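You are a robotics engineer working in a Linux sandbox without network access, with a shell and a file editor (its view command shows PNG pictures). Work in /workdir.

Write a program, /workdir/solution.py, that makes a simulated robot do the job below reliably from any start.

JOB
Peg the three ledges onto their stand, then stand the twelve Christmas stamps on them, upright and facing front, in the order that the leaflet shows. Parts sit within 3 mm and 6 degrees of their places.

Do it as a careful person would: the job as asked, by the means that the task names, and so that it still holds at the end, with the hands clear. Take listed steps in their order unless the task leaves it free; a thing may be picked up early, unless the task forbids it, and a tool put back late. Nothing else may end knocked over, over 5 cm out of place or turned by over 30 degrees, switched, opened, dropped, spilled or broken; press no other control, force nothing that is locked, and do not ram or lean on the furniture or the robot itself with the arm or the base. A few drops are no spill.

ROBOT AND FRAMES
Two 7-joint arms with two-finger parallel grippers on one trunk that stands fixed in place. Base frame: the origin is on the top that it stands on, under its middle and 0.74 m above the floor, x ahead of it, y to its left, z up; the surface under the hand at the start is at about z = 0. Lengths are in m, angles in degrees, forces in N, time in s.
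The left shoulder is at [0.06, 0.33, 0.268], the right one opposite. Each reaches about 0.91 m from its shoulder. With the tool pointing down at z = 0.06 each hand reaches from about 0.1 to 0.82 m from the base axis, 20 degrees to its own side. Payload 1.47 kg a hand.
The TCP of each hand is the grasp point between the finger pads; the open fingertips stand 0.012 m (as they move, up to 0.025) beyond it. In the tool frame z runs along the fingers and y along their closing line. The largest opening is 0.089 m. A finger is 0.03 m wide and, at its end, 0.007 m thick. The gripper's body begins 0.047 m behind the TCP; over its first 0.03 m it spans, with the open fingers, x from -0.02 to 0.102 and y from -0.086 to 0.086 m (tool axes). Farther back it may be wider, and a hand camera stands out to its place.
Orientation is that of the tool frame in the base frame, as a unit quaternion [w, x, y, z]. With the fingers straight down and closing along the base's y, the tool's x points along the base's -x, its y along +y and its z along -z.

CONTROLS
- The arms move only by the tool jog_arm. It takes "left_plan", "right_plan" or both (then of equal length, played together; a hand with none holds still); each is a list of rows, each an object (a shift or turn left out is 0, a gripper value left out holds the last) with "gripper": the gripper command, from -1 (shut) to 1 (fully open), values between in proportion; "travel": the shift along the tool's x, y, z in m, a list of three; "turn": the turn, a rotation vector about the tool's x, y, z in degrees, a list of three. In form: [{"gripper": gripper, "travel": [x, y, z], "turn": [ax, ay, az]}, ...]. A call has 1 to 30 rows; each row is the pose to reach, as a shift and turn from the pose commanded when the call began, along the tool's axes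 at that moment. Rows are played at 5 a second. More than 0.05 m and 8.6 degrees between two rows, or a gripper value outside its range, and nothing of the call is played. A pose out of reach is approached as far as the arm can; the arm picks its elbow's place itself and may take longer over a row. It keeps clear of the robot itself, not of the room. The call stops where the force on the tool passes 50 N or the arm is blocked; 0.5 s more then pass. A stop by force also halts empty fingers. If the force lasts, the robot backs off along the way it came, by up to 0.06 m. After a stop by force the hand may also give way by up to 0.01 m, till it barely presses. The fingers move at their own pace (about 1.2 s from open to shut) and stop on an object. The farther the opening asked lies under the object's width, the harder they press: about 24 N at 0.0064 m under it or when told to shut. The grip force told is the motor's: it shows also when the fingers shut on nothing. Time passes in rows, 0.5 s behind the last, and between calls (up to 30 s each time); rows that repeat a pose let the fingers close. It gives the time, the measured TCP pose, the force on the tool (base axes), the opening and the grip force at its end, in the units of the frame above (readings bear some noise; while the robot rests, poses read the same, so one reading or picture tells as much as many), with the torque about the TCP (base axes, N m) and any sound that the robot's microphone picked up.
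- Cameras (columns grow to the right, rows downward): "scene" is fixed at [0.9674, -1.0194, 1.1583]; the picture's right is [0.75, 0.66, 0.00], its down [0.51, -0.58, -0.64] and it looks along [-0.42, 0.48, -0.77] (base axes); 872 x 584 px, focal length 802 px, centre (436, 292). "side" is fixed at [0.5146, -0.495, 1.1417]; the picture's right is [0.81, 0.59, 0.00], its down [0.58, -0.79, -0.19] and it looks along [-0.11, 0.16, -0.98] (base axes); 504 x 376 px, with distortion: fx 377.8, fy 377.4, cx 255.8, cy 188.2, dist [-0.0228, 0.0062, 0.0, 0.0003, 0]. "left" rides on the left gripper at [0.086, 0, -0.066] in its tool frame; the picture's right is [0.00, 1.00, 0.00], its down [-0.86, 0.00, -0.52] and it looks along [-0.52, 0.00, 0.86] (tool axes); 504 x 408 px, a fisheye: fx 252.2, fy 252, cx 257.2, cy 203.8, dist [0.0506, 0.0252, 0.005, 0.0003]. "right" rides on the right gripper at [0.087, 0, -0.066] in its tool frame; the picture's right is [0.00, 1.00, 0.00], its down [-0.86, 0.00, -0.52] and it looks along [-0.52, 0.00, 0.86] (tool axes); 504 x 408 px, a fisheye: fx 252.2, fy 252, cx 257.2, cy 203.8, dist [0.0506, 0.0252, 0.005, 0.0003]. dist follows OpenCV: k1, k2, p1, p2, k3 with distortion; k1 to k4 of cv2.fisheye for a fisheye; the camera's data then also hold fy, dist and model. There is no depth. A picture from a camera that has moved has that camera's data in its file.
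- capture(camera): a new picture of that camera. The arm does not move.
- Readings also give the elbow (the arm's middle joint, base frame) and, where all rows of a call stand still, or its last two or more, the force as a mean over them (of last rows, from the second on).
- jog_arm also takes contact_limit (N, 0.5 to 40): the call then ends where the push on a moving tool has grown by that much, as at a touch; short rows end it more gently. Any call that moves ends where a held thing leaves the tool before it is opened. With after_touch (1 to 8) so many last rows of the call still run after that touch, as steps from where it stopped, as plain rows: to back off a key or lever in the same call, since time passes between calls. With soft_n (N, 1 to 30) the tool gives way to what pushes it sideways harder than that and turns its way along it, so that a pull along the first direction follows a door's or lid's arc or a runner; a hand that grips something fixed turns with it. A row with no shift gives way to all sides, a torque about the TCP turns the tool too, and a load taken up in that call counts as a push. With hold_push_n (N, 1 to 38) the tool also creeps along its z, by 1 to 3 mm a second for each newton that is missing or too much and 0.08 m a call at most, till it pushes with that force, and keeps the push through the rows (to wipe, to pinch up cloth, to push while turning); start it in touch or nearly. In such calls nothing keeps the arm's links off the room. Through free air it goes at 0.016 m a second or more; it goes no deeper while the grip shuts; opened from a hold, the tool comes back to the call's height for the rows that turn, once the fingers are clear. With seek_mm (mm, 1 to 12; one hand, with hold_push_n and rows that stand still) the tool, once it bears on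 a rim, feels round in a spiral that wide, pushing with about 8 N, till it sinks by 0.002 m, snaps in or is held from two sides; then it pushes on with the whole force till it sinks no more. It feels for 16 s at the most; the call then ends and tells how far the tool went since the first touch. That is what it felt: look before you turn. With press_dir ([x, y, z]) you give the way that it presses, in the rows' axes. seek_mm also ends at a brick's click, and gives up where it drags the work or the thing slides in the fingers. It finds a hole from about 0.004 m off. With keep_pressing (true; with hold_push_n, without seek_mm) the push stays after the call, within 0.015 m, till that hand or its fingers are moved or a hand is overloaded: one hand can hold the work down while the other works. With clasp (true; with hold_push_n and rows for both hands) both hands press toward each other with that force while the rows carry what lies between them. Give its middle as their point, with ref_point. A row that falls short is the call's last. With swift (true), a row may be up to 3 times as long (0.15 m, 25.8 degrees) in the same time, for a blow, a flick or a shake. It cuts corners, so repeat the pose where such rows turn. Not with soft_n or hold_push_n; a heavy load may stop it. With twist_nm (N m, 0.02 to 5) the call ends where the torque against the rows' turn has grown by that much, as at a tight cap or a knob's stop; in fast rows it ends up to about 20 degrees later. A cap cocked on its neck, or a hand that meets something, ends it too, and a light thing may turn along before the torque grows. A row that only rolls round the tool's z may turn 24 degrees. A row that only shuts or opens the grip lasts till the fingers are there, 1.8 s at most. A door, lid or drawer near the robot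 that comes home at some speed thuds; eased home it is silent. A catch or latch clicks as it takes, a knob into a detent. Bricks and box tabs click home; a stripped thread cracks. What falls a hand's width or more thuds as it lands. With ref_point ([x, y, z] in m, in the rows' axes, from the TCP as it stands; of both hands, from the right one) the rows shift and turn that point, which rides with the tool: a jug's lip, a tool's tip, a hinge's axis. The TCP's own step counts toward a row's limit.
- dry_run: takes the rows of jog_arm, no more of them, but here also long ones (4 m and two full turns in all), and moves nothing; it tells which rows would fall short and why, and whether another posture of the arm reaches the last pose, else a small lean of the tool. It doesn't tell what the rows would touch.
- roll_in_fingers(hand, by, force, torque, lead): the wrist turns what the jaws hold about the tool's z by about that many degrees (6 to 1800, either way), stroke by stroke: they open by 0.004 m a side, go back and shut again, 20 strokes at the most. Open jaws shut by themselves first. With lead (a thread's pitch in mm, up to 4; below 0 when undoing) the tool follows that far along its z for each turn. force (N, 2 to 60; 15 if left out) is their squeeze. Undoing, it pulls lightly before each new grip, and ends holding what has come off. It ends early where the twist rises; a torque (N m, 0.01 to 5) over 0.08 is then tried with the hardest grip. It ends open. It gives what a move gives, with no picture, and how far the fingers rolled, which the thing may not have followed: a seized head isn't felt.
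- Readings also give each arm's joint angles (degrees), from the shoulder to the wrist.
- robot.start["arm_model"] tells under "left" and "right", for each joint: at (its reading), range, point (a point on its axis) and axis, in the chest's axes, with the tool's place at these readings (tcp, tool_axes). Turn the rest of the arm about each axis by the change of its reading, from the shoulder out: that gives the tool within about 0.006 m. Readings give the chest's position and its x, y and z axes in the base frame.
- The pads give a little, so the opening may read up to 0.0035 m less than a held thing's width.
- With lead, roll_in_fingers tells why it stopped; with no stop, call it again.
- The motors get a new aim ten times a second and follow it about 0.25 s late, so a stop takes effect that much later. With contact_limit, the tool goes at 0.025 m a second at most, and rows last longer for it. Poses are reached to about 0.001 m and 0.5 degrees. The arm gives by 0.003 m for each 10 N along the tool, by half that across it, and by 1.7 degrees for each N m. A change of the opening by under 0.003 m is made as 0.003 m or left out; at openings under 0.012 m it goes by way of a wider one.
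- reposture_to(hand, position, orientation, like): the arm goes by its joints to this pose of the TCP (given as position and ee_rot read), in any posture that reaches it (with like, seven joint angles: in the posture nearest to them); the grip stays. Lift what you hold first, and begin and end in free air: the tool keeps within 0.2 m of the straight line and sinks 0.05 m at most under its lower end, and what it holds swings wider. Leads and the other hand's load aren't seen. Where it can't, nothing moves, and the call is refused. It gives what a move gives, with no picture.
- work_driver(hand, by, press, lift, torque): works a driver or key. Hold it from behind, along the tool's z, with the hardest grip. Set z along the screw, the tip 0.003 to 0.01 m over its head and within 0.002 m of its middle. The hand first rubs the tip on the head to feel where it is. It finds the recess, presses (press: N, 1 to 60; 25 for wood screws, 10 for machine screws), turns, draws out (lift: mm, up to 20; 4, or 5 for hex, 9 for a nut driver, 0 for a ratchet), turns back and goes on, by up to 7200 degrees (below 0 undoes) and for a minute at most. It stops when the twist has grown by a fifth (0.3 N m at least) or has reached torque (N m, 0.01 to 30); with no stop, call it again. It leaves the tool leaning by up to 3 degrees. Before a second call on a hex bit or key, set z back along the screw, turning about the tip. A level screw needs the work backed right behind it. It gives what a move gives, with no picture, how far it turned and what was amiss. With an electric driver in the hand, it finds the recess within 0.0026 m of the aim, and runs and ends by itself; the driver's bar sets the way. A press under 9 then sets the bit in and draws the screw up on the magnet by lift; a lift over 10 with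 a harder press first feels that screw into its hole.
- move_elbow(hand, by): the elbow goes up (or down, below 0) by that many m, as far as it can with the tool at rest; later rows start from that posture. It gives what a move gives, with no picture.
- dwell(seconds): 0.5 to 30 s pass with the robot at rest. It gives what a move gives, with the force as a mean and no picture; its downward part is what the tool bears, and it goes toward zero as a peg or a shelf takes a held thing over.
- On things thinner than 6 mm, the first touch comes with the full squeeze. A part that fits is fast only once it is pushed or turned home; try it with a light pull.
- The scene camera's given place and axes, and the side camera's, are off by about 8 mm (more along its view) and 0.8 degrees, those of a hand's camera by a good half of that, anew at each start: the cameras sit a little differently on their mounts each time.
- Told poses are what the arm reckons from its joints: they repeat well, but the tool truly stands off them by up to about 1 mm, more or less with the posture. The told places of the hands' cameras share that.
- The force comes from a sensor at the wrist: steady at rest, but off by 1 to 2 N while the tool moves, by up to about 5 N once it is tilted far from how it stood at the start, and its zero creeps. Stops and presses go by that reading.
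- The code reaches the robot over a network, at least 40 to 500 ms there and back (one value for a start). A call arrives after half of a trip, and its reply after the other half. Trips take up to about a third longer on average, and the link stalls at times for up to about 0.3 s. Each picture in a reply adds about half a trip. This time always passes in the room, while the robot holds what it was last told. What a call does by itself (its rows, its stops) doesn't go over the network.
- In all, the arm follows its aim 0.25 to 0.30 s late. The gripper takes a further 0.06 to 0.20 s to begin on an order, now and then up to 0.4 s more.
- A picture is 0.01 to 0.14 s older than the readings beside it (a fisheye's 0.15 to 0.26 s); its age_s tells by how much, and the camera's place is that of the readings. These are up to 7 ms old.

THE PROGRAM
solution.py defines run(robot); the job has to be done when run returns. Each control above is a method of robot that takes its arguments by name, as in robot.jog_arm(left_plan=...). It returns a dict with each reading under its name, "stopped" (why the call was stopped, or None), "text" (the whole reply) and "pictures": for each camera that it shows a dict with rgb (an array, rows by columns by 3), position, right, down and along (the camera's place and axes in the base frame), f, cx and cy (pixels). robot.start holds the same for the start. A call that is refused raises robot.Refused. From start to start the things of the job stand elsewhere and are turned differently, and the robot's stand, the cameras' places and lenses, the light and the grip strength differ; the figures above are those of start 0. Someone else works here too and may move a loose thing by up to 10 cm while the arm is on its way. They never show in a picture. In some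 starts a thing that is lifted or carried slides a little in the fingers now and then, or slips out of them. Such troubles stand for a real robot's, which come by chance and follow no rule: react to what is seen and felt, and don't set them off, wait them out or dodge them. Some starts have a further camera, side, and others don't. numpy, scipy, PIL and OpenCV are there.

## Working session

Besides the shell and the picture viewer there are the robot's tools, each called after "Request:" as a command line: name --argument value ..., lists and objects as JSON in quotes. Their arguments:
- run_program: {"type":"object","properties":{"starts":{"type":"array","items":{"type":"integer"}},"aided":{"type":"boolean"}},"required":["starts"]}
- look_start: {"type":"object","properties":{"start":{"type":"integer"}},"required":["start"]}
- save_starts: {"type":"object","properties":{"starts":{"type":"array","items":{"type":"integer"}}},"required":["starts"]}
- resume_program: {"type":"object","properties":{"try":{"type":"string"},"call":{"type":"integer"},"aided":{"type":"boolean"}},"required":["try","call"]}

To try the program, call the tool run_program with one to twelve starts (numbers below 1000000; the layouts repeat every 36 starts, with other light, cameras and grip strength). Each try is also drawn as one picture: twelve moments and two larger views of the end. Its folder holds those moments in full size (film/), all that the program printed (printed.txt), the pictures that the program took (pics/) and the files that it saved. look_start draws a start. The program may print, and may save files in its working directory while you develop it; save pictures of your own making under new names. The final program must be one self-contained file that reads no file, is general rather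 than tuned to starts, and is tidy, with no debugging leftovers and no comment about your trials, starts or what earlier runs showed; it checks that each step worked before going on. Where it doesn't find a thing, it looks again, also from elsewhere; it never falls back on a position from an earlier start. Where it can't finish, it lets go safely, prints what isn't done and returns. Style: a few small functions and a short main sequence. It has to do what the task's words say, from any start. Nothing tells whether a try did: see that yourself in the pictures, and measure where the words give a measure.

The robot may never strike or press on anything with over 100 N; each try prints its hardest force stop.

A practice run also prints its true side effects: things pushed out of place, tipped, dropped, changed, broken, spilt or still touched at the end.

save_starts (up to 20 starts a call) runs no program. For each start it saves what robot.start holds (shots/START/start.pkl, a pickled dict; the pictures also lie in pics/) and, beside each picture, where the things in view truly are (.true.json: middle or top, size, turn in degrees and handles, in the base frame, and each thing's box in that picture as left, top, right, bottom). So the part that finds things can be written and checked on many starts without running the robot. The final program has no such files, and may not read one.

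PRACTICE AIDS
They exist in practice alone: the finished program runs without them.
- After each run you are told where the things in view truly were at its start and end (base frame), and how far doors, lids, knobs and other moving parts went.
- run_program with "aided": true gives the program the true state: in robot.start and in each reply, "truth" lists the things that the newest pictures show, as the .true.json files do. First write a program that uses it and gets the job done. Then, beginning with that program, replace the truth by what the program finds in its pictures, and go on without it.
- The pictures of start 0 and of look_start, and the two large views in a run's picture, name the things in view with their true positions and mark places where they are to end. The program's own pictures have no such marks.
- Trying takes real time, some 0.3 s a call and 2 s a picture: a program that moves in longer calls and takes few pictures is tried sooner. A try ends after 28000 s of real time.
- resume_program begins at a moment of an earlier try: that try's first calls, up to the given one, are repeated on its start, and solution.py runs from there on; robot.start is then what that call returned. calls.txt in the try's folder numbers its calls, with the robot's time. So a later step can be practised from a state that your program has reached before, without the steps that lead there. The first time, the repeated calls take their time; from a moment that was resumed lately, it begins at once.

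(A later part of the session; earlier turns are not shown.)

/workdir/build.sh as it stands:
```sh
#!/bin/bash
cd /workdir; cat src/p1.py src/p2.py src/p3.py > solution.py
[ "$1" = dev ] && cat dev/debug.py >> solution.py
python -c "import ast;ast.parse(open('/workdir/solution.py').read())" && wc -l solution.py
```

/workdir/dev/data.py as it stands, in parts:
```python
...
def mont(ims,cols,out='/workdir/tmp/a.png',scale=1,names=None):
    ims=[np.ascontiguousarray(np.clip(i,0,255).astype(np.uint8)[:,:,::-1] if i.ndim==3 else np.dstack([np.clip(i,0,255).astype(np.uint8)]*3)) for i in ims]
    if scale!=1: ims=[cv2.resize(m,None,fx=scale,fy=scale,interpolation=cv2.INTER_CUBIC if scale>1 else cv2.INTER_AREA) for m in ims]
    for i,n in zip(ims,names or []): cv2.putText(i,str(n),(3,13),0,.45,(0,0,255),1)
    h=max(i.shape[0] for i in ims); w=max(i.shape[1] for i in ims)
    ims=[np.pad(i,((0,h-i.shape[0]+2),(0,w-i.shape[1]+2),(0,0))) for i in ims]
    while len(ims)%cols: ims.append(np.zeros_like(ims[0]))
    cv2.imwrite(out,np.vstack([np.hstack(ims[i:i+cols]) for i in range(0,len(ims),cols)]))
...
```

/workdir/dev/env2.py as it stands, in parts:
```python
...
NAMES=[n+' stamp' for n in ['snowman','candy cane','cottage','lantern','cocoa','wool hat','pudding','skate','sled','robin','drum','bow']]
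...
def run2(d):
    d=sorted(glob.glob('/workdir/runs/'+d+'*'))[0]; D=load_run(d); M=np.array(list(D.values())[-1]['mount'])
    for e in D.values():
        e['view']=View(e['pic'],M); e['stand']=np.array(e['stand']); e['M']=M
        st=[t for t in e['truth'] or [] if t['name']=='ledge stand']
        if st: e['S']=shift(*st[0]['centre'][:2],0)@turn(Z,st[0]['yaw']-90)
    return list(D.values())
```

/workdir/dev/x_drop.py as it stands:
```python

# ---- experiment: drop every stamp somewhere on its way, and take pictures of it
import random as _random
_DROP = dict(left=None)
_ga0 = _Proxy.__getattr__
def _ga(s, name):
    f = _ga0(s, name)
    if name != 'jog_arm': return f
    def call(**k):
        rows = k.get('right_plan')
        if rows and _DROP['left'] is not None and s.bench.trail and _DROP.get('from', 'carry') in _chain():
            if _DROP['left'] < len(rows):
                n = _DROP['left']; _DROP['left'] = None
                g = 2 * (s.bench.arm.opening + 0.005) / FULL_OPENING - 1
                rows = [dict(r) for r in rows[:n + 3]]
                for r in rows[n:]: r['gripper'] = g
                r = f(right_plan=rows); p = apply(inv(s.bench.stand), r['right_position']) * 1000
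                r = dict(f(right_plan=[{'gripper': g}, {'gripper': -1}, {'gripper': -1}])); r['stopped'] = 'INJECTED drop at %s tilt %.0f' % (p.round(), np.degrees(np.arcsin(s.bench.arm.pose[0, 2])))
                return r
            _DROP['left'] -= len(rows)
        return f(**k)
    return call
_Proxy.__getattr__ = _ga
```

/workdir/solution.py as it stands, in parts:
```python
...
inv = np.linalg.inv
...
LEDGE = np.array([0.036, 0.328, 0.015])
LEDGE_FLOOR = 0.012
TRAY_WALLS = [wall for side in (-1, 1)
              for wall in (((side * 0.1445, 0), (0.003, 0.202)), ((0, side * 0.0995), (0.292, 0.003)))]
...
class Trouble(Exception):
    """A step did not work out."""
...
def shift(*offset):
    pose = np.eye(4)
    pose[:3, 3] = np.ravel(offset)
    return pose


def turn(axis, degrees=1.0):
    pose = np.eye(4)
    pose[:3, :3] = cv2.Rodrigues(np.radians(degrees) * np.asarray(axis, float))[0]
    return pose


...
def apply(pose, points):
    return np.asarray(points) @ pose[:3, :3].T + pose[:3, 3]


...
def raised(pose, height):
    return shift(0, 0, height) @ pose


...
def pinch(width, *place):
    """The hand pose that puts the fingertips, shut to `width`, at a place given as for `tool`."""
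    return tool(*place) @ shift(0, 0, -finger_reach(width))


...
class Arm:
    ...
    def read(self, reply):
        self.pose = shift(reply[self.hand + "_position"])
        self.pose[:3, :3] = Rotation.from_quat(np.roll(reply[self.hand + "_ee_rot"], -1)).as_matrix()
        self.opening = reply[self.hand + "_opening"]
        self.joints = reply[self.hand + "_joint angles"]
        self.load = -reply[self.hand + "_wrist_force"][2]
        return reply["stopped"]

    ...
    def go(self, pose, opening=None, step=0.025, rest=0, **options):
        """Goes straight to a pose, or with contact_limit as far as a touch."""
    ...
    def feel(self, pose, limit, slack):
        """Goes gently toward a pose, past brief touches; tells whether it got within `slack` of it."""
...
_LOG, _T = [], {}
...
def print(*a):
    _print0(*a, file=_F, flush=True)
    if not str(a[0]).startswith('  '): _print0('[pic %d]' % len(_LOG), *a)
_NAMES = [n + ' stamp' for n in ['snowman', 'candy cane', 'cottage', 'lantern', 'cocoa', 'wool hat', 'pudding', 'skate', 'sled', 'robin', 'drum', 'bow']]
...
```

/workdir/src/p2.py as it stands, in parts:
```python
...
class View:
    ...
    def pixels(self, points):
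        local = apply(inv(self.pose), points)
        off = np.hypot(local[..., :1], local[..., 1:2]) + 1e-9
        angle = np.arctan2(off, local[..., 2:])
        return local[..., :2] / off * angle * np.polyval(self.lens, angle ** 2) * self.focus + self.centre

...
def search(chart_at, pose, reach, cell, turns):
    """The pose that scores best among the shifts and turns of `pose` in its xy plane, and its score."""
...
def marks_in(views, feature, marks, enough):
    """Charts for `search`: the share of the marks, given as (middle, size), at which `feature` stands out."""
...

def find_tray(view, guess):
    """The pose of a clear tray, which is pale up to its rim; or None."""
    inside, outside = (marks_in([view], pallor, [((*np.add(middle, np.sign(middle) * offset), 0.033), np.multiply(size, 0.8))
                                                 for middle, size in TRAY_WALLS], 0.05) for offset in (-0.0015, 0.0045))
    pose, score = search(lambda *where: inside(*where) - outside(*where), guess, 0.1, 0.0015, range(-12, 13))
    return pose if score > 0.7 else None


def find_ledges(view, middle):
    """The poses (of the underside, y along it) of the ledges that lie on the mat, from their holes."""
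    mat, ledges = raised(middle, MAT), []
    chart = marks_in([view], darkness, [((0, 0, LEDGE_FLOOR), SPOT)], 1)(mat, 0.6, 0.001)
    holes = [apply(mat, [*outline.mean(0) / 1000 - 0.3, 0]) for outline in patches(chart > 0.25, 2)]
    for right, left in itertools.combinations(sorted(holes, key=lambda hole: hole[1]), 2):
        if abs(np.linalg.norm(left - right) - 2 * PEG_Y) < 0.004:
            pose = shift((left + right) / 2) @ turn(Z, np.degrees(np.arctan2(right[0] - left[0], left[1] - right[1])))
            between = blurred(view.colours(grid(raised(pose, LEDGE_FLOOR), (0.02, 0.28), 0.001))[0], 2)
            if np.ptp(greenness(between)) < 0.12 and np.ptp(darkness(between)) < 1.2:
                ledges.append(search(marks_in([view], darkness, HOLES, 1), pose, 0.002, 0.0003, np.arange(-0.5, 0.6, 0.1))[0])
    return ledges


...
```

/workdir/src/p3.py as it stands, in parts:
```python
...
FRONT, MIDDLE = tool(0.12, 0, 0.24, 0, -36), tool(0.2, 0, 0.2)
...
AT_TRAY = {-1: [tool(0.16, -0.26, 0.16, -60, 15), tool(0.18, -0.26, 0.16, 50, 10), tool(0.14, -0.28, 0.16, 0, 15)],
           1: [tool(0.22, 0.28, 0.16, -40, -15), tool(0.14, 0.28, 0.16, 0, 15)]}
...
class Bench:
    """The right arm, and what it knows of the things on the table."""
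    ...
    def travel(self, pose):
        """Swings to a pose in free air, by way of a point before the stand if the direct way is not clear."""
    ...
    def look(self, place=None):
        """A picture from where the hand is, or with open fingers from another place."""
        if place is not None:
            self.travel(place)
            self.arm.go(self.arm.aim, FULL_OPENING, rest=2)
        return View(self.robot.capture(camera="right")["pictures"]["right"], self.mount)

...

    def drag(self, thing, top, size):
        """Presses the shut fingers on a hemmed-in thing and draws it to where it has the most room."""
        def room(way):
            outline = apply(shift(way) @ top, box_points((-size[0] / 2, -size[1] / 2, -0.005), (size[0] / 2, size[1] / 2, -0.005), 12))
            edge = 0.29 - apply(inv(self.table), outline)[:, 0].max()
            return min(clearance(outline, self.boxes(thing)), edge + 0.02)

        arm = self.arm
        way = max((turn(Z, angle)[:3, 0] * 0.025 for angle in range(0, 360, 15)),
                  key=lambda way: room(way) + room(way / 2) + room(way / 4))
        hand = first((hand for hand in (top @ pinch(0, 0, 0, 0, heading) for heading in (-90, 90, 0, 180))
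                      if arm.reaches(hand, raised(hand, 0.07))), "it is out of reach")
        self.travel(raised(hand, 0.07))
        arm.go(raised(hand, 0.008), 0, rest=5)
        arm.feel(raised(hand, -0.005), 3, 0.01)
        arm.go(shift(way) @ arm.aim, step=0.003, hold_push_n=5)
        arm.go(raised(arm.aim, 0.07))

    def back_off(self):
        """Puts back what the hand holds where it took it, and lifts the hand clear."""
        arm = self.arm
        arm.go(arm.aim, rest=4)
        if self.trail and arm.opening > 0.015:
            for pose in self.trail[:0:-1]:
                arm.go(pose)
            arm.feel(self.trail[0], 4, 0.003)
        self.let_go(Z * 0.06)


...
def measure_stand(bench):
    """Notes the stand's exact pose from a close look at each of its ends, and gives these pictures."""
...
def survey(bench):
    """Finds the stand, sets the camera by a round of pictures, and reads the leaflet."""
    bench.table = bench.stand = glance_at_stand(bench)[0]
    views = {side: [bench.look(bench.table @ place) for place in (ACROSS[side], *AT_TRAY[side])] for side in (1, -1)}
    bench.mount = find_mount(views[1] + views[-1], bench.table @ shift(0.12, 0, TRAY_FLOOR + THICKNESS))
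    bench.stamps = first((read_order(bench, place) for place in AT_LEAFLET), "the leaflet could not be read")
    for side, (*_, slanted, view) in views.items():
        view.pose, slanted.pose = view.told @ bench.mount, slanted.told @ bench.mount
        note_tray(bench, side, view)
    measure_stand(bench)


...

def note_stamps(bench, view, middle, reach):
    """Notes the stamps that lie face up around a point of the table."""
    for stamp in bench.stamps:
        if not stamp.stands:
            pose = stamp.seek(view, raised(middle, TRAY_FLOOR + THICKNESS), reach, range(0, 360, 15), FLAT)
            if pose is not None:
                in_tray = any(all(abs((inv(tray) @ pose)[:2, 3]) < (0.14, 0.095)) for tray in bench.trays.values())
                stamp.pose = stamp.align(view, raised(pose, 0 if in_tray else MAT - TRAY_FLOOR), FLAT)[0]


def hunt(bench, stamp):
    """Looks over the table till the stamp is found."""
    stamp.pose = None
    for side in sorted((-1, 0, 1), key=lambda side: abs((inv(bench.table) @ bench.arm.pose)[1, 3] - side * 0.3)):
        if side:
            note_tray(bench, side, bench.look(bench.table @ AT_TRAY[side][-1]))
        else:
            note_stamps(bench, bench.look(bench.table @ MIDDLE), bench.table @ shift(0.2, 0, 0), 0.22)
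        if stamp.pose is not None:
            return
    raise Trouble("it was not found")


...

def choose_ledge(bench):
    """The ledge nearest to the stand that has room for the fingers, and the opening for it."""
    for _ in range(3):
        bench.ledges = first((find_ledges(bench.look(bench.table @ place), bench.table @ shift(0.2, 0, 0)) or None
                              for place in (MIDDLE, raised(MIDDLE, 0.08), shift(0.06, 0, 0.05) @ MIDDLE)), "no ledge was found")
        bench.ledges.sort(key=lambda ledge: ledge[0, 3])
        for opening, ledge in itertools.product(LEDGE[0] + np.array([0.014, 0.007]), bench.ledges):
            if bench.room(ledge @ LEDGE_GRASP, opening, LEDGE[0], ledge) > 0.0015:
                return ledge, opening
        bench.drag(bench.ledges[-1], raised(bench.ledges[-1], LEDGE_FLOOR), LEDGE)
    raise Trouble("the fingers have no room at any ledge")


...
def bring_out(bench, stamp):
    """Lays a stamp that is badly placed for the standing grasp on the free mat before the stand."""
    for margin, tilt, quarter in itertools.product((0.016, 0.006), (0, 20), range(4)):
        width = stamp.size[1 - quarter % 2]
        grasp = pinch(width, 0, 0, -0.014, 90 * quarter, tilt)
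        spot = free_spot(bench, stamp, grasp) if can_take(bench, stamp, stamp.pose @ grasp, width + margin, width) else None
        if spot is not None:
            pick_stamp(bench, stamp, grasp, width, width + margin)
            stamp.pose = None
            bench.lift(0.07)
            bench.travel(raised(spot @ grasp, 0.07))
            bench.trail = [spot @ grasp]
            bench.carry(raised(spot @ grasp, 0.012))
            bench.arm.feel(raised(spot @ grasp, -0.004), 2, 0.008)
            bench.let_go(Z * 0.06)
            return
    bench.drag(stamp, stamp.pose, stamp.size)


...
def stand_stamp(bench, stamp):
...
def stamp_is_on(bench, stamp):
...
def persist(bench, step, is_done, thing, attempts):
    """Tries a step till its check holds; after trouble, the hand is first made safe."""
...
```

```bash
cd /workdir && python - <<'E'
import re
p=open('src/p2.py').read()
old=p[p.index('def find_tray(view, guess):'):p.index('def find_ledges')]
new='''def find_tray(views, guess):
    """The pose of a clear tray, which is pale up to its rim; or None."""
    inside, outside = (marks_in(views, pallor, [((*np.add(middle, np.sign(middle) * offset), 0.033), np.multiply(size, 0.8))
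                                                for middle, size in TRAY_WALLS], 0.05) for offset in (-0.0015, 0.0045))
    pose, score = search(lambda *where: inside(*where) - outside(*where), guess, 0.1, 0.0015, range(-12, 13))
    return pose if score > 0.8 else None


'''
p=p.replace(old,new); open('src/p2.py','w').write(p)
p=open('src/p3.py').read()
old=p[p.index('    for side, (*_, slanted, view) in views.items():'):p.index('def note_stamps')]
new='''    for side, (_, *over) in views.items():
        for view in over:
            view.pose = view.told @ bench.mount
        note_tray(bench, side, over)
    measure_stand(bench)


def note_tray(bench, side, views):
    """Notes where the tray on that side is, and the stamps in it."""
    guess = bench.trays.get(side, bench.table @ shift(0.12, side * 0.3, 0))
    tray = find_tray(views, guess)
    if tray is not None:
        bench.trays[side] = guess = tray
    for view in views:
        note_stamps(bench, view, guess, 0.17)


'''
p=p.replace(old,new)
p=p.replace("note_tray(bench, side, bench.look(bench.table @ AT_TRAY[side][-1]))","note_tray(bench, side, [bench.look(bench.table @ place) for place in AT_TRAY[side]])")
p=p.replace("LEDGE[0], ledge) > 0.0015","LEDGE[0], ledge) > 0.001")
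old=p[p.index('    def drag(self'):p.index('    def back_off')]
p=p.replace(old,'')
p=p.replace("        bench.drag(bench.ledges[-1], raised(bench.ledges[-1], LEDGE_FLOOR), LEDGE)\n","        draw_forward(bench, bench.ledges[-1])\n")
p=p.replace('''def choose_ledge(bench):''','''def draw_forward(bench, ledge):
    """Draws a ledge away from its neighbour, with the shut fingers behind its front lip."""
    arm, hand = bench.arm, ledge @ pinch(0, 0, 0, LEDGE_FLOOR, -90)
    bench.travel(raised(hand, 0.07))
    arm.go(raised(hand, 0.008), 0, rest=5)
    arm.feel(raised(hand, -0.005), 3, 0.01)
    arm.go(shift(ledge[:3, 0] * 0.02) @ arm.aim, step=0.003, hold_push_n=2)
    arm.go(raised(arm.aim, 0.07))


def choose_ledge(bench):''')
p=p.replace("    bench.drag(stamp, stamp.pose, stamp.size)\n",'    raise Trouble("the fingers have no room at it")\n')
open('src/p3.py','w').write(p)
E
cat > dev/x_drop1.py <<'E'
def _closeups(bench, c, dist=0.19):
    for h, tl in ((0, 15), (60, -10), (-60, -10)):
        cam = turn(Z, h) @ turn(Y, -tl) @ turn(X, 180)
        pose = shift(c) @ cam @ shift(-0.086, 0, 0.066) @ shift(0.52 * dist, 0, -0.86 * dist)
        try: bench.look(pose)
        except Trouble as e: print('   no view', h, e)
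def _run0(robot):
    bench, left = Bench(robot), Arm(robot, "left")
    left.go(shift(0.36, 0.5, 0.34) @ turn(Z, 45) @ shift(-left.aim[:3, 3]) @ left.aim, step=0.04)
    survey(bench)
    for row in (2, 1, 0): persist(bench, peg_ledge, ledge_is_on, row, 5)
    bench.ledges = []
    rnd = _random.Random(int(robot.start['right_position'][0] * 1e6) + int(robot.start['pictures']['right']['rgb'].sum()))
    for i, stamp in enumerate(bench.stamps):
        if stamp.pose is None: continue
        _DROP['left'] = rnd.randint(3, 30) if i % 3 == 0 else rnd.randint(15, 45) if i % 3 == 1 else None
        try: stand_stamp(bench, stamp); _DROP['left'] = None; stamp_is_on(bench, stamp); continue
        except (Trouble, robot.Refused) as t: why = str(t)
        _DROP['left'] = None
        try:
            bench.back_off(); stamp_is_on(bench, stamp); bench.look(bench.table @ MIDDLE)
            side = 1 if (inv(bench.table) @ shift(_T[_NAMES[i]][0]['centre']))[1, 3] > 0 else -1
            note_tray(bench, side, [bench.look(bench.table @ place) for place in AT_TRAY[side]])
            t = _T[_NAMES[i]][0]; c = apply(inv(bench.stand), t['centre']); print(i, why[9:60], 'LANDED', (c * 1000).round(), t['yaw'], t['tilt'], 'found' if stamp.pose is not None else '')
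            if c[2] < 0: continue
            stamp.pose = shift(t['centre']) @ turn(Z, t['yaw'] - 90) @ turn(Y, 90 - t['tilt']) @ shift(0, 0, 0.012)
            _closeups(bench, t['centre'])
        except (Trouble, robot.Refused) as t: print('after', t)
E
./build.sh dev && cat dev/x_drop.py dev/x_drop1.py >> solution.py
```

```text
948 solution.py
```

Request:
run_program --starts '[18,20,22,24,25,26]' --aided true

```text
start 18: the program ran to its end; ended at 988 s after 525 calls; force stops 0; side effects: none; picture: runs/018_start18/film.png
truly, at the start (base frame, m): ledge stand middle [0.277, -0.315, 0.07], turned 90.0 degrees; stamp ledge middle [0.538, -0.319, 0.015], turned 90.0 degrees; stamp ledge middle [0.472, -0.315, 0.015], turned 90.0 degrees; stamp ledge middle [0.406, -0.311, 0.015], turned 90.0 degrees; sled stamp middle [0.313, -0.577, 0.023], turned 84.0 degrees; robin stamp middle [0.487, 0.033, 0.023], turned 91.0 degrees; drum stamp middle [0.4, -0.577, 0.023], turned 91.0 degrees; bow stamp middle [0.487, -0.663, 0.023], turned 96.0 degrees; cocoa stamp middle [0.4, -0.663, 0.023], turned 91.0 degrees; wool hat stamp middle [0.313, 0.033, 0.023], turned 92.0 degrees; pudding stamp middle [0.487, -0.577, 0.023], turned 96.0 degrees; skate stamp middle [0.487, -0.053, 0.023], turned 95.0 degrees; snowman stamp middle [0.4, 0.033, 0.023], turned 84.0 degrees; candy cane stamp middle [0.4, -0.053, 0.023], turned 96.0 degrees; cottage stamp middle [0.313, -0.663, 0.023], turned 91.0 degrees; lantern stamp middle [0.313, -0.053, 0.023], turned 90.0 degrees
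truly, at the end (base frame, m): ledge stand middle [0.259, -0.315, 0.07], turned 95.0 degrees; stamp ledge middle [0.26, -0.315, 0.08], turned 95.0 degrees; stamp ledge middle [0.314, -0.311, 0.036], turned 95.0 degrees; stamp ledge middle [0.205, -0.318, 0.124], turned 95.0 degrees; sled stamp middle [0.32, -0.415, 0.06], turned 94.0 degrees; robin stamp middle [0.489, -0.265, 0.019], turned 93.0 degrees; drum stamp middle [0.353, -0.264, 0.032], turned 81.0 degrees; bow stamp middle [0.369, -0.204, 0.019], turned 98.0 degrees; cocoa stamp middle [0.408, -0.416, 0.019], turned 85.0 degrees; wool hat stamp middle [0.264, -0.349, 0.107], turned 95.0 degrees; pudding stamp middle [0.393, -0.28, 0.031], turned 68.0 degrees; skate stamp middle [0.252, -0.208, 0.107], turned 95.0 degrees; snowman stamp middle [0.445, -0.19, 0.019], turned -71.0 degrees; candy cane stamp middle [0.432, -0.31, 0.019], turned 85.0 degrees; cottage stamp middle [0.203, -0.283, 0.153], turned 95.0 degrees; lantern stamp middle [0.304, -0.213, 0.051], turned 5.0 degrees
[pic 20] peg_ledge 1: stopped in row 4 (right hand): the held thing left the tool; the commanded pose is now the measured one
[pic 40] 0 drop at [160. 170.  85.] tilt 15 LANDED [154. 181.  27.] 99.0 90 
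[pic 49] 1 drop at [160. -35.  85.] tilt 16 LANDED [149.   6.  19.] 89.0 90 
[pic 63] 3 drop at [ 41. 106. 182.] tilt 15 LANDED [59. 96. 53.] 1.0 90 
[pic 73] 4 drop at [ 119. -106.  118.] tilt 15 LANDED [ 130. -102.   19.] 85.0 90 
[pic 87] 6 drop at [ 79.  35. 150.] tilt 15 LANDED [116.  34.  32.] 66.0 41 
[pic 106] 9 drop at [160.  33.  85.] tilt 15 LANDED [211.  49.  19.] 93.0 90 
[pic 116] 10 drop at [72. 35. 89.] tilt -45 LANDED [85. 43. 45.] 79.0 46 
[pic 126] END cpu 133.027218745

start 20: the program ran to its end; ended at 1061 s after 511 calls; force stops 0; side effects: none; picture: runs/018_start20/film.png
truly, at the start (base frame, m): ledge stand middle [0.284, -0.295, 0.07], turned 90.0 degrees; stamp ledge middle [0.545, -0.298, 0.015], turned 90.0 degrees; stamp ledge middle [0.479, -0.294, 0.015], turned 90.0 degrees; stamp ledge middle [0.413, -0.291, 0.015], turned 90.0 degrees; sled stamp middle [0.321, -0.557, 0.023], turned 85.0 degrees; robin stamp middle [0.492, 0.054, 0.023], turned 91.0 degrees; drum stamp middle [0.408, -0.557, 0.023], turned 91.0 degrees; bow stamp middle [0.495, -0.642, 0.023], turned 96.0 degrees; cocoa stamp middle [0.408, -0.643, 0.023], turned 91.0 degrees; wool hat stamp middle [0.318, 0.053, 0.023], turned 92.0 degrees; pudding stamp middle [0.495, -0.556, 0.023], turned 96.0 degrees; skate stamp middle [0.492, -0.032, 0.023], turned 95.0 degrees; snowman stamp middle [0.405, 0.053, 0.023], turned 84.0 degrees; candy cane stamp middle [0.405, -0.033, 0.023], turned 96.0 degrees; cottage stamp middle [0.321, -0.643, 0.023], turned 92.0 degrees; lantern stamp middle [0.318, -0.033, 0.023], turned 90.0 degrees
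truly, at the end (base frame, m): ledge stand middle [0.288, -0.296, 0.07], turned 92.0 degrees; stamp ledge middle [0.289, -0.296, 0.08], turned 92.0 degrees; stamp ledge middle [0.342, -0.294, 0.035], turned 92.0 degrees; stamp ledge middle [0.235, -0.297, 0.125], turned 92.0 degrees; sled stamp middle [0.34, -0.402, 0.058], turned 90.0 degrees; robin stamp middle [0.458, -0.028, 0.023], turned 90.0 degrees; drum stamp middle [0.437, -0.278, 0.019], turned 93.0 degrees; bow stamp middle [0.339, -0.188, 0.06], turned 90.0 degrees; cocoa stamp middle [0.422, -0.642, 0.023], turned 92.0 degrees; wool hat stamp middle [0.285, -0.331, 0.107], turned 90.0 degrees; pudding stamp middle [0.497, -0.375, 0.019], turned 87.0 degrees; skate stamp middle [0.284, -0.189, 0.108], turned 91.0 degrees; snowman stamp middle [0.401, -0.393, 0.019], turned 80.0 degrees; candy cane stamp middle [0.406, -0.033, 0.023], turned 96.0 degrees; cottage stamp middle [0.234, -0.262, 0.154], turned 92.0 degrees; lantern stamp middle [0.403, -0.191, 0.019], turned 88.0 degrees
[pic 36] 0 drop at [  92. -107.  140.] tilt 15 LANDED [114. -99.  19.] 77.0 90 found
[pic 46] 1 id in the fingers LANDED [123. 262.  23.] 96.0 90 found
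[pic 60] 3 drop at [ 42. 107. 183.] tilt 15 LANDED [119. 104.  19.] 88.0 90 
[pic 71] 4 drop at [  18. -107.  134.] tilt -45 LANDED [ 137. -347.   23.] 92.0 90 found
[pic 86] 6 drop at [160. -33.  85.] tilt 15 LANDED [213. -81.  19.] 87.0 90 
[pic 105] 9 drop at [168. 214.  87.] tilt 15 LANDED [175. 267.  23.] 90.0 90 found
[pic 114] 10 drop at [160.  36.  85.] tilt 15 LANDED [153.  17.  19.] 93.0 90 
[pic 122] END cpu 139.713108871

start 22: the program ran to its end; ended at 1216 s after 536 calls; force stops 0; side effects: none; picture: runs/018_start22/film.png
truly, at the start (base frame, m): ledge stand middle [0.277, -0.265, 0.07], turned 90.0 degrees; stamp ledge middle [0.538, -0.269, 0.015], turned 90.0 degrees; stamp ledge middle [0.472, -0.265, 0.015], turned 90.0 degrees; stamp ledge middle [0.406, -0.261, 0.015], turned 90.0 degrees; sled stamp middle [0.313, -0.527, 0.023], turned 84.0 degrees; robin stamp middle [0.487, 0.083, 0.023], turned 91.0 degrees; drum stamp middle [0.4, -0.527, 0.023], turned 91.0 degrees; bow stamp middle [0.487, -0.613, 0.023], turned 96.0 degrees; cocoa stamp middle [0.4, -0.613, 0.023], turned 91.0 degrees; wool hat stamp middle [0.313, 0.083, 0.023], turned 92.0 degrees; pudding stamp middle [0.487, -0.527, 0.023], turned 96.0 degrees; skate stamp middle [0.487, -0.003, 0.023], turned 95.0 degrees; snowman stamp middle [0.4, 0.083, 0.023], turned 84.0 degrees; candy cane stamp middle [0.4, -0.003, 0.023], turned 96.0 degrees; cottage stamp middle [0.313, -0.613, 0.023], turned 91.0 degrees; lantern stamp middle [0.313, -0.003, 0.023], turned 90.0 degrees
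truly, at the end (base frame, m): ledge stand middle [0.277, -0.265, 0.07], turned 90.0 degrees; stamp ledge middle [0.277, -0.265, 0.08], turned 90.0 degrees; stamp ledge middle [0.332, -0.266, 0.035], turned 90.0 degrees; stamp ledge middle [0.223, -0.265, 0.125], turned 90.0 degrees; sled stamp middle [0.333, -0.366, 0.058], turned 90.0 degrees; robin stamp middle [0.382, -0.303, 0.019], turned 95.0 degrees; drum stamp middle [0.439, -0.183, 0.019], turned 138.0 degrees; bow stamp middle [0.332, -0.158, 0.06], turned 90.0 degrees; cocoa stamp middle [0.32, -0.406, 0.065], turned 125.0 degrees; wool hat stamp middle [0.278, -0.3, 0.107], turned 90.0 degrees; pudding stamp middle [0.403, -0.208, 0.019], turned 136.0 degrees; skate stamp middle [0.488, -0.003, 0.023], turned 96.0 degrees; snowman stamp middle [0.391, -0.155, 0.019], turned 133.0 degrees; candy cane stamp middle [0.381, -0.118, 0.027], turned -43.0 degrees; cottage stamp middle [0.224, -0.229, 0.154], turned 90.0 degrees; lantern stamp middle [0.413, -0.09, 0.028], turned 69.0 degrees
[pic 35] 0 drop at [160. -38.  85.] tilt 15 LANDED [152.  23.  19.] 89.0 90 
[pic 44] 1 drop at [ 24. -35. 194.] tilt 15 LANDED [136.  93.  27.] -3.0 90 
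[pic 58] 3 drop at [160. 169.  85.] tilt 15 LANDED [137. 180.  26.] 102.0 90 
[pic 68] 4 drop at [  78. -106.  150.] tilt 15 LANDED [  46. -134.   64.] 126.0 26 
[pic 82] 6 drop at [159.  13.  84.] tilt 15 LANDED [151. -32.  19.] 88.0 90 
[pic 91] 7 n row 4 (right hand): the held thing left the tool; LANDED [210. 261.  23.] 96.0 90 found
[pic 109] 9 drop at [136. -36. 104.] tilt 15 LANDED [136. -38.  52.] 92.0 0 
[pic 119] 10 drop at [160. -10.  85.] tilt 15 LANDED [160. -84.  28.] 85.0 90 
[pic 127] END cpu 163.54394348699998

start 24: the program ran to its end; ended at 1090 s after 517 calls; force stops 0; side effects: none; picture: runs/018_start24/film.png
truly, at the start (base frame, m): ledge stand middle [0.277, -0.315, 0.07], turned 90.0 degrees; stamp ledge middle [0.538, -0.319, 0.015], turned 90.0 degrees; stamp ledge middle [0.472, -0.315, 0.015], turned 90.0 degrees; stamp ledge middle [0.406, -0.311, 0.015], turned 90.0 degrees; sled stamp middle [0.313, -0.577, 0.023], turned 84.0 degrees; robin stamp middle [0.487, 0.033, 0.023], turned 91.0 degrees; drum stamp middle [0.4, -0.577, 0.023], turned 91.0 degrees; bow stamp middle [0.487, -0.663, 0.023], turned 96.0 degrees; cocoa stamp middle [0.4, -0.663, 0.023], turned 91.0 degrees; wool hat stamp middle [0.313, 0.033, 0.023], turned 92.0 degrees; pudding stamp middle [0.487, -0.577, 0.023], turned 96.0 degrees; skate stamp middle [0.487, -0.053, 0.023], turned 95.0 degrees; snowman stamp middle [0.4, 0.033, 0.023], turned 84.0 degrees; candy cane stamp middle [0.4, -0.053, 0.023], turned 96.0 degrees; cottage stamp middle [0.313, -0.663, 0.023], turned 91.0 degrees; lantern stamp middle [0.313, -0.053, 0.023], turned 90.0 degrees
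truly, at the end (base frame, m): ledge stand middle [0.277, -0.315, 0.07], turned 90.0 degrees; stamp ledge middle [0.278, -0.315, 0.08], turned 90.0 degrees; stamp ledge middle [0.332, -0.315, 0.035], turned 90.0 degrees; stamp ledge middle [0.224, -0.316, 0.125], turned 90.0 degrees; sled stamp middle [0.331, -0.422, 0.058], turned 90.0 degrees; robin stamp middle [0.431, -0.232, 0.019], turned 91.0 degrees; drum stamp middle [0.415, -0.573, 0.027], turned 91.0 degrees; bow stamp middle [0.433, -0.41, 0.019], turned 90.0 degrees; cocoa stamp middle [0.279, -0.422, 0.107], turned 90.0 degrees; wool hat stamp middle [0.279, -0.351, 0.107], turned 90.0 degrees; pudding stamp middle [0.453, -0.649, 0.023], turned 98.0 degrees; skate stamp middle [0.327, -0.19, 0.053], turned 88.0 degrees; snowman stamp middle [0.442, -0.081, 0.023], turned 94.0 degrees; candy cane stamp middle [0.17, -0.414, 0.013], turned -85.0 degrees; cottage stamp middle [0.225, -0.28, 0.154], turned 90.0 degrees; lantern stamp middle [0.303, -0.053, 0.023], turned 87.0 degrees
[pic 35] 0 drop at [160. 170.  85.] tilt 15 LANDED [146. 228.  33.] 95.0 90 
[pic 49] 1 drop at [-36. -35. 180.] tilt -45 LANDED [-108.  -98.   13.] -85.0 88 
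[pic 60] 3 drop at [ 27. 262.  90.] tilt 45 LANDED [ 25. 263.  23.] 87.0 90 found
[pic 80] 6 drop at [ 195. -263.   90.] tilt 45 LANDED [ 195. -262.   23.] 97.0 90 found
[pic 92] 7 drop at [ 78. 106. 150.] tilt 15 LANDED [ 50. 125.  53.] 92.0 84 
[pic 106] 9 drop at [160.  33.  84.] tilt 15 LANDED [153.  84.  19.] 91.0 90 
[pic 117] 10 drop at [73. 36. 92.] tilt -45 LANDED [ 137. -257.   27.] 91.0 90 found
[pic 124] after stopped in row 12 (right hand): the held thing left the tool; the commanded pose is now the measured one
[pic 124] END cpu 152.848740472

start 25: the program ran to its end; ended at 981 s after 499 calls; force stops 0; side effects: none; picture: runs/018_start25/film.png
truly, at the start (base frame, m): ledge stand middle [0.332, -0.26, 0.07], turned 90.0 degrees; stamp ledge middle [0.593, -0.262, 0.015], turned 90.0 degrees; stamp ledge middle [0.527, -0.258, 0.015], turned 90.0 degrees; stamp ledge middle [0.461, -0.255, 0.015], turned 90.0 degrees; sled stamp middle [0.37, -0.521, 0.023], turned 85.0 degrees; robin stamp middle [0.54, 0.09, 0.023], turned 91.0 degrees; drum stamp middle [0.457, -0.521, 0.023], turned 91.0 degrees; bow stamp middle [0.545, -0.606, 0.023], turned 96.0 degrees; cocoa stamp middle [0.458, -0.607, 0.023], turned 92.0 degrees; wool hat stamp middle [0.366, 0.089, 0.023], turned 93.0 degrees; pudding stamp middle [0.544, -0.52, 0.023], turned 96.0 degrees; skate stamp middle [0.541, 0.004, 0.023], turned 95.0 degrees; snowman stamp middle [0.453, 0.089, 0.023], turned 84.0 degrees; candy cane stamp middle [0.454, 0.003, 0.023], turned 96.0 degrees; cottage stamp middle [0.371, -0.607, 0.023], turned 92.0 degrees; lantern stamp middle [0.367, 0.003, 0.023], turned 91.0 degrees
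truly, at the end (base frame, m): ledge stand middle [0.332, -0.26, 0.07], turned 91.0 degrees; stamp ledge middle [0.332, -0.26, 0.08], turned 91.0 degrees; stamp ledge middle [0.386, -0.259, 0.035], turned 91.0 degrees; stamp ledge middle [0.278, -0.261, 0.125], turned 90.0 degrees; sled stamp middle [0.383, -0.366, 0.058], turned 90.0 degrees; robin stamp middle [0.487, -0.245, 0.019], turned 91.0 degrees; drum stamp middle [0.314, -0.226, 0.031], turned 91.0 degrees; bow stamp middle [0.387, -0.153, 0.06], turned 90.0 degrees; cocoa stamp middle [0.486, -0.393, 0.019], turned 93.0 degrees; wool hat stamp middle [0.366, 0.088, 0.023], turned 92.0 degrees; pudding stamp middle [0.543, -0.55, 0.023], turned 95.0 degrees; skate stamp middle [0.332, -0.218, 0.108], turned 91.0 degrees; snowman stamp middle [0.482, -0.301, 0.019], turned 92.0 degrees; candy cane stamp middle [0.277, -0.295, 0.155], turned 89.0 degrees; cottage stamp middle [0.274, -0.225, 0.154], turned 92.0 degrees; lantern stamp middle [0.352, -0.003, 0.023], turned 86.0 degrees
[pic 36] 0 drop at [ 160. -107.   85.] tilt 15 LANDED [149. -41.  19.] 92.0 90 
[pic 55] 3 drop at [ 27. 263.  90.] tilt 45 LANDED [ 20. 258.  23.] 86.0 90 found
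[pic 65] 4 drop at [ 160. -106.   85.] tilt 15 LANDED [ 152. -133.   19.] 93.0 90 found
[pic 75] 5 id in the fingers LANDED [ 35. 348.  23.] 92.0 90 found
[pic 84] 6 ved LANDED [ 209. -290.   23.] 95.0 90 found
[pic 103] 9 drop at [159. -35.  85.] tilt 15 LANDED [154.  15.  19.] 91.0 90 
[pic 113] 10 drop at [72. 36. 89.] tilt -45 LANDED [-18.  35.  31.] 91.0 90 
[pic 123] END cpu 141.990853811

start 26: the program ran to its end; ended at 829 s after 460 calls; force stops 0; side effects: none; picture: runs/018_start26/film.png
truly, at the start (base frame, m): ledge stand middle [0.327, -0.265, 0.07], turned 90.0 degrees; stamp ledge middle [0.588, -0.269, 0.015], turned 90.0 degrees; stamp ledge middle [0.522, -0.265, 0.015], turned 90.0 degrees; stamp ledge middle [0.456, -0.261, 0.015], turned 90.0 degrees; sled stamp middle [0.363, -0.527, 0.023], turned 84.0 degrees; robin stamp middle [0.537, 0.083, 0.023], turned 91.0 degrees; drum stamp middle [0.45, -0.527, 0.023], turned 91.0 degrees; bow stamp middle [0.537, -0.613, 0.023], turned 96.0 degrees; cocoa stamp middle [0.45, -0.613, 0.023], turned 91.0 degrees; wool hat stamp middle [0.363, 0.083, 0.023], turned 92.0 degrees; pudding stamp middle [0.537, -0.527, 0.023], turned 96.0 degrees; skate stamp middle [0.537, -0.003, 0.023], turned 95.0 degrees; snowman stamp middle [0.45, 0.083, 0.023], turned 84.0 degrees; candy cane stamp middle [0.45, -0.003, 0.023], turned 96.0 degrees; cottage stamp middle [0.363, -0.613, 0.023], turned 91.0 degrees; lantern stamp middle [0.363, -0.003, 0.023], turned 90.0 degrees
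truly, at the end (base frame, m): ledge stand middle [0.327, -0.265, 0.07], turned 90.0 degrees; stamp ledge middle [0.329, -0.264, 0.08], turned 90.0 degrees; stamp ledge middle [0.383, -0.265, 0.035], turned 90.0 degrees; stamp ledge middle [0.274, -0.266, 0.125], turned 90.0 degrees; sled stamp middle [0.382, -0.37, 0.058], turned 90.0 degrees; robin stamp middle [0.486, -0.086, 0.043], turned 97.0 degrees; drum stamp middle [0.487, -0.197, 0.019], turned 101.0 degrees; bow stamp middle [0.383, -0.158, 0.06], turned 90.0 degrees; cocoa stamp middle [0.329, -0.371, 0.107], turned 90.0 degrees; wool hat stamp middle [0.329, -0.3, 0.107], turned 90.0 degrees; pudding stamp middle [0.466, -0.155, 0.019], turned -78.0 degrees; skate stamp middle [0.328, -0.158, 0.108], turned 90.0 degrees; snowman stamp middle [0.478, -0.258, 0.019], turned 84.0 degrees; candy cane stamp middle [0.215, -0.327, 0.012], turned 161.0 degrees; cottage stamp middle [0.275, -0.229, 0.154], turned 90.0 degrees; lantern stamp middle [0.469, -0.089, 0.019], turned 89.0 degrees
[pic 35] 0 drop at [160. -60.  85.] tilt 15 LANDED [149.   6.  19.] 85.0 90 
[pic 46] 1 drop at [-36. -36. 180.] tilt -45 LANDED [-113.  -62.   12.] 161.0 90 
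[pic 57] 3 drop at [160. 170.  85.] tilt 15 LANDED [141. 175.  19.] 90.0 90 found
[pic 76] 6 drop at [160.  35.  85.] tilt 15 LANDED [157.   2.  43.] 82.0 90 
[pic 95] 9 drop at [160. 170.  85.] tilt 15 LANDED [158. 178.  43.] 97.0 90 found
[pic 104] 10 drop at [149.  36.  93.] tilt 16 LANDED [160.  64.  27.] 90.0 90 
[pic 112] END cpu 116.637714575
```

```bash
cd /workdir && cat > dev/t2.py <<'E'
exec(open('/workdir/dev/env2.py').read())
import re
def cases(pref='018'):
    out=[]
    for d in sorted(glob.glob('/workdir/runs/%s_*'%pref)):
        L=run2(os.path.basename(d))
        for m in re.finditer(r'\[pic (\d+)\] (\d+) (.*) LANDED \[(.*)\] (\S+) (\S+)',open(d+'/printed.txt').read()):
            n,i=int(m[1]),int(m[2]); ks=[]
            while n+len(ks)<len(L) and L[n+len(ks)]['who']=='look' and len(ks)<3: ks.append(n+len(ks))
            out.append(dict(d=os.path.basename(d),n=n,i=i,ks=ks,L=L,at=np.array(m[4].split(),float),yaw=float(m[5]),tilt=float(m[6])))
    return out
if __name__=='__main__':
    C=cases(); ims=[];names=[]
    for c in C:
        if c['at'][2] in (19,23): continue
        for k in c['ks'][:3]:
            e=c['L'][k]; t=[t for t in e['truth'] if t['name']==NAMES[c['i']]]
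            u=e['view'].pixels(t[0]['centre']) if t else np.array([257,204])
            ims.append(cv2.getRectSubPix(e['pic']['rgb'],(170,150),tuple(map(float,u)))); names.append('%s.%d %d'%(c['d'][9:],k,c['i']))
    mont(ims,9,names=names)
E
python dev/t2.py
```

```text
(no output)
```

View /workdir/tmp/a.png

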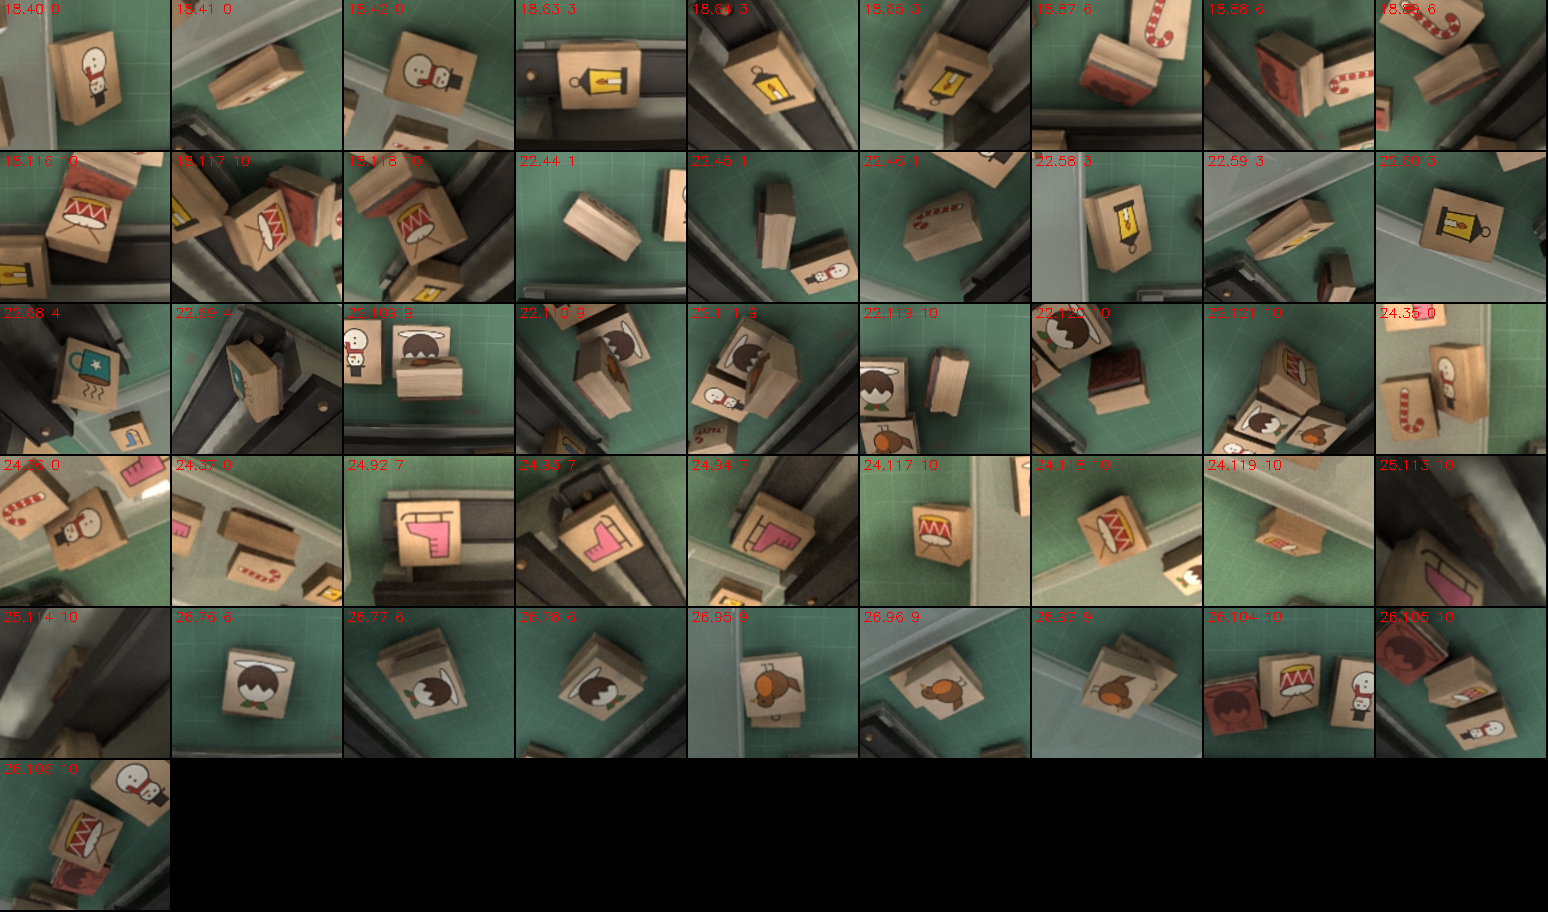

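```bash
cd /workdir && grep -B5 -A6 "^peg_ledge" runs/018_start18/dbg.txt | cut -c1-190 | head -16; echo; grep -B7 "id in the fingers" runs/018_start20/dbg.txt | cut -c1-170 | head -1;  awk '/pic 04[012] /,/back_off/' runs/018_start20/dbg.txt | cut -c1-170 | head -14; echo; awk '/pic 07[01] /,/back_off/' runs/018_start25/dbg.txt | cut -c1-170 | head -14; echo; grep -B4 "^after" runs/018_start24/dbg.txt | cut -c1-190; grep -H "TRUTH ledge stand" runs/018*/dbg.txt | cut -c1-120
```

```text
  (68 t=152 jog_ peg_ledge/pick_ledge/take/grip/go/call) [ 538.8 -313.6   36.7] F[-0.4, -0.4, -1.3] o=0.0360 q[ 19  29  -2 116 -45  58 139]  
  [pic 019 call 69] peg_ledge/pick_ledge/look
    search shows [-0.4  0.4 -0. ] score 0.81
  (70 t=154 jog_ peg_ledge/lift/carry/go/call) [ 538.7 -313.5   56.4] F[-0.1, -0.2, -2.5] o=0.0360 q[ 19  26  -2 116 -44  60 137]  
  (71 t=155 jog_ peg_ledge/carry/go/call) [ 538.7 -313.6  131.7] F[0.1, -0.1, -2.0] o=0.0032 q[ 20  18  -2 115 -41  67 131]  ['stopped in row 4 (right hand): the held thing left the tool; th
peg_ledge 1: stopped in row 4 (right hand): the held thing left the tool; the commanded pose is now the measured one
  (72 t=157 jog_ back_off/go/call) [ 538.7 -313.7  131.5] F[0.0, -0.2, -1.8] o=0.0000 q[ 20  18  -2 115 -41  67 131]  
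  (73 t=159 jog_ back_off/let_go/grip/go/call) [ 538.7 -313.7  131.5] F[0.0, -0.4, -1.8] o=0.0100 q[ 20  18  -2 115 -41  67 131]  
  (74 t=161 jog_ back_off/let_go/go/call) [ 538.1 -313.7  191.7] F[-0.2, -0.2, -1.7] o=0.0100 q[ 20  12  -1 113 -39  74 126]  
  (75 t=166 repo ledge_is_on/measure_stand/look/travel/swing) [ 338.5 -224.4  180.1] F[0.1, -1.1, 1.0] o=0.0100 q[   6  -34   -1  159   29   57 -101]  
  (76 t=169 jog_ ledge_is_on/measure_stand/look/go/call) [ 338.5 -224.4  180. ] F[0.1, -1.0, 0.8] o=0.0888 q[   6  -34   -1  159   29   57 -101]  
  [pic 020 call 77] ledge_is_on/measure_stand/look

    seek stamp 4 of row 2 like 0.98 [ 88.86 -41.62   0.     0.     0.     4.65] err [ 0.83 -0.1   0.    0.    0.   -0.25]
  [pic 040 call 157] stand_stamp/pick_stamp/look
    seek stamp 2 of row 1 like 0.89 [-0.04 -0.34  0.    0.    0.   -0.21] err [ 0.71 -0.55  0.    0.    0.   -0.52]
  (158 t=349 jog_ stand_stamp/lift/carry/go/call) [395.  -34.3  90.6] F[1.3, -0.1, 0.2] o=0.0400 q[  29    3   19  147 -101   30  135]  
  (159 t=351 jog_ stand_stamp/carry/go/call) [395.2 -33.9  90.8] F[-0.2, -0.4, 0.3] o=0.0400 q[ 23   4  20 142 -26  25  60]  
  (160 t=353 jog_ stand_stamp/carry/go/call) [ 443.7 -125.2   85.2] F[-0.1, 0.2, 0.4] o=0.0400 q[ 16   2  13 146 -23  20  49]  
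  (161 t=355 jog_ stand_stamp/carry/go/call) [ 443.8 -330.5   85.5] F[-0.4, -0.6, 0.6] o=0.0400 q[  7  -8  -8 159  -3  14   2]  
  (162 t=358 jog_ stand_stamp/carry/go/call) [ 308.1 -330.8  195.7] F[-2.1, -1.9, 1.5] o=0.0400 q[  7  -1  -8 127   0  99   0]  
  [pic 041 call 163] stand_stamp/look
    seek stamp 2 of row 1 like 0.70 None err 
  (164 t=361 jog_ back_off/go/call) [ 308.1 -330.7  195.7] F[-2.2, -2.0, 1.4] o=0.0400 q[  7  -1  -8 127   0  99   0]  
  [pic 042 call 175] stamp_is_on/glance_at_stand/look
    TRUTH candy cane stamp [0.291, -0.331, 0.186] -> [0.406, -0.033, 0.023] 96.0 90
    search find_stand [0. 0. 0.] score 0.90
    search find_stand [0.9 0.3 0.1] score 0.93

  [pic 070 call 282] stand_stamp/look
    seek stamp 2 of row 2 like 0.40 None err 
  (283 t=561 jog_ back_off/go/call) [ 411.4 -295.6  151.2] F[0.6, -0.4, -0.1] o=0.0409 q[  8  21  -5 106   4  98   1]  
  [pic 071 call 294] stamp_is_on/glance_at_stand/look
    TRUTH wool hat stamp [0.394, -0.295, 0.138] -> [0.366, 0.088, 0.023] 92.0 90
    search find_stand [0. 0. 0.] score 0.79
    search find_stand [0.59 0.9  0.4 ] score 0.83
    STAND err [1.49 0.3  0.7 ]
    seek stamp 2 of row 2 like 0.38 None err 
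  (295 t=588 repo look/travel/swing) [ 538.3 -259.7  200.3] F[0.1, 0.4, 0.6] o=0.0888 q[ 12   4  -3 117   0  59   8]  
  (296 t=589 jog_ look/go/call) [ 538.1 -259.5  200.1] F[0.1, 0.5, 0.2] o=0.0888 q[ 12   4  -3 117   0  59   8]  
  [pic 072 call 297] look
  (298 t=592 repo look/travel/swing) [558.1  20.7 159.8] F[0.1, -0.3, 0.1] o=0.0888 q[30 35  1 80 14 71 65]  
  (299 t=593 jog_ look/go/call) [557.9  20.3 159.7] F[0.1, -0.4, 0.3] o=0.0888 q[30 35  1 80 14 71 65]  

  (514 t=1083 jog_ back_off/go/call) [ 358.3 -208.4   97.3] F[10.7, -1.1, 19.7] o=0.0460 q[ -9  19  25 121   4  83  16]  
  (515 t=1084 jog_ back_off/go/call) [ 409.1 -208.5  105.4] F[-0.1, -0.2, 0.2] o=0.0460 q[ -7  28  23 106   1  91  17]  
  (516 t=1087 jog_ back_off/go/call) [ 437.4 -209.1   86.2] F[0.3, 0.0, -0.3] o=0.0460 q[ -8  -7  27 156  -9  14  27]  
  (517 t=1090 jog_ back_off/go/call) [ 437.1 -468.7   86. ] F[-0.1, 0.3, -0.5] o=0.0232 q[-10  -5 -11 154  18  16 -37]  ['stopped in row 12 (right hand): the held thing left the tool; the co
after stopped in row 12 (right hand): the held thing left the tool; the commanded pose is now the measured one
runs/018_start18/dbg.txt:    TRUTH ledge stand [0.277, -0.315, 0.07] -> [0.259, -0.315, 0.07] 95.0 1
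runs/018_start20/dbg.txt:    TRUTH ledge stand [0.284, -0.295, 0.07] -> [0.288, -0.296, 0.07] 92.0 0
runs/018_start25/dbg.txt:    TRUTH ledge stand [0.332, -0.26, 0.07] -> [0.323, -0.26, 0.078] 91.0 8
runs/018_start25/dbg.txt:    TRUTH ledge stand [0.322, -0.26, 0.079] -> [0.332, -0.26, 0.07] 91.0 0
```

```bash
cd /workdir && cat > dev/t3.py <<'E'
exec(open('/workdir/dev/env2.py').read())
ims=[]
for d,ks in (('018_start20',(40,41)),('018_start25',(69,70))):
    L=run2(d)
    for k in ks: ims.append(L[k]['pic']['rgb'][130:400,110:410])
mont(ims,4,scale=1.3)
E
python dev/t3.py; grep -h -A1 "stand_stamp/look" runs/018*/dbg.txt | grep -o "like [0-9.]*" | sort | uniq -c | tr '\n' ' '
```

```text
      1 like 0.40       1 like 0.70       1 like 0.79       1 like 0.83       1 like 0.85       1 like 0.87       2 like 0.89       2 like 0.91       2 like 0.92       6 like 0.93       6 like 0.94       7 like 0.95       7 like 0.96      11 like 0.97       6 like 0.98       6 like 0.99 
```

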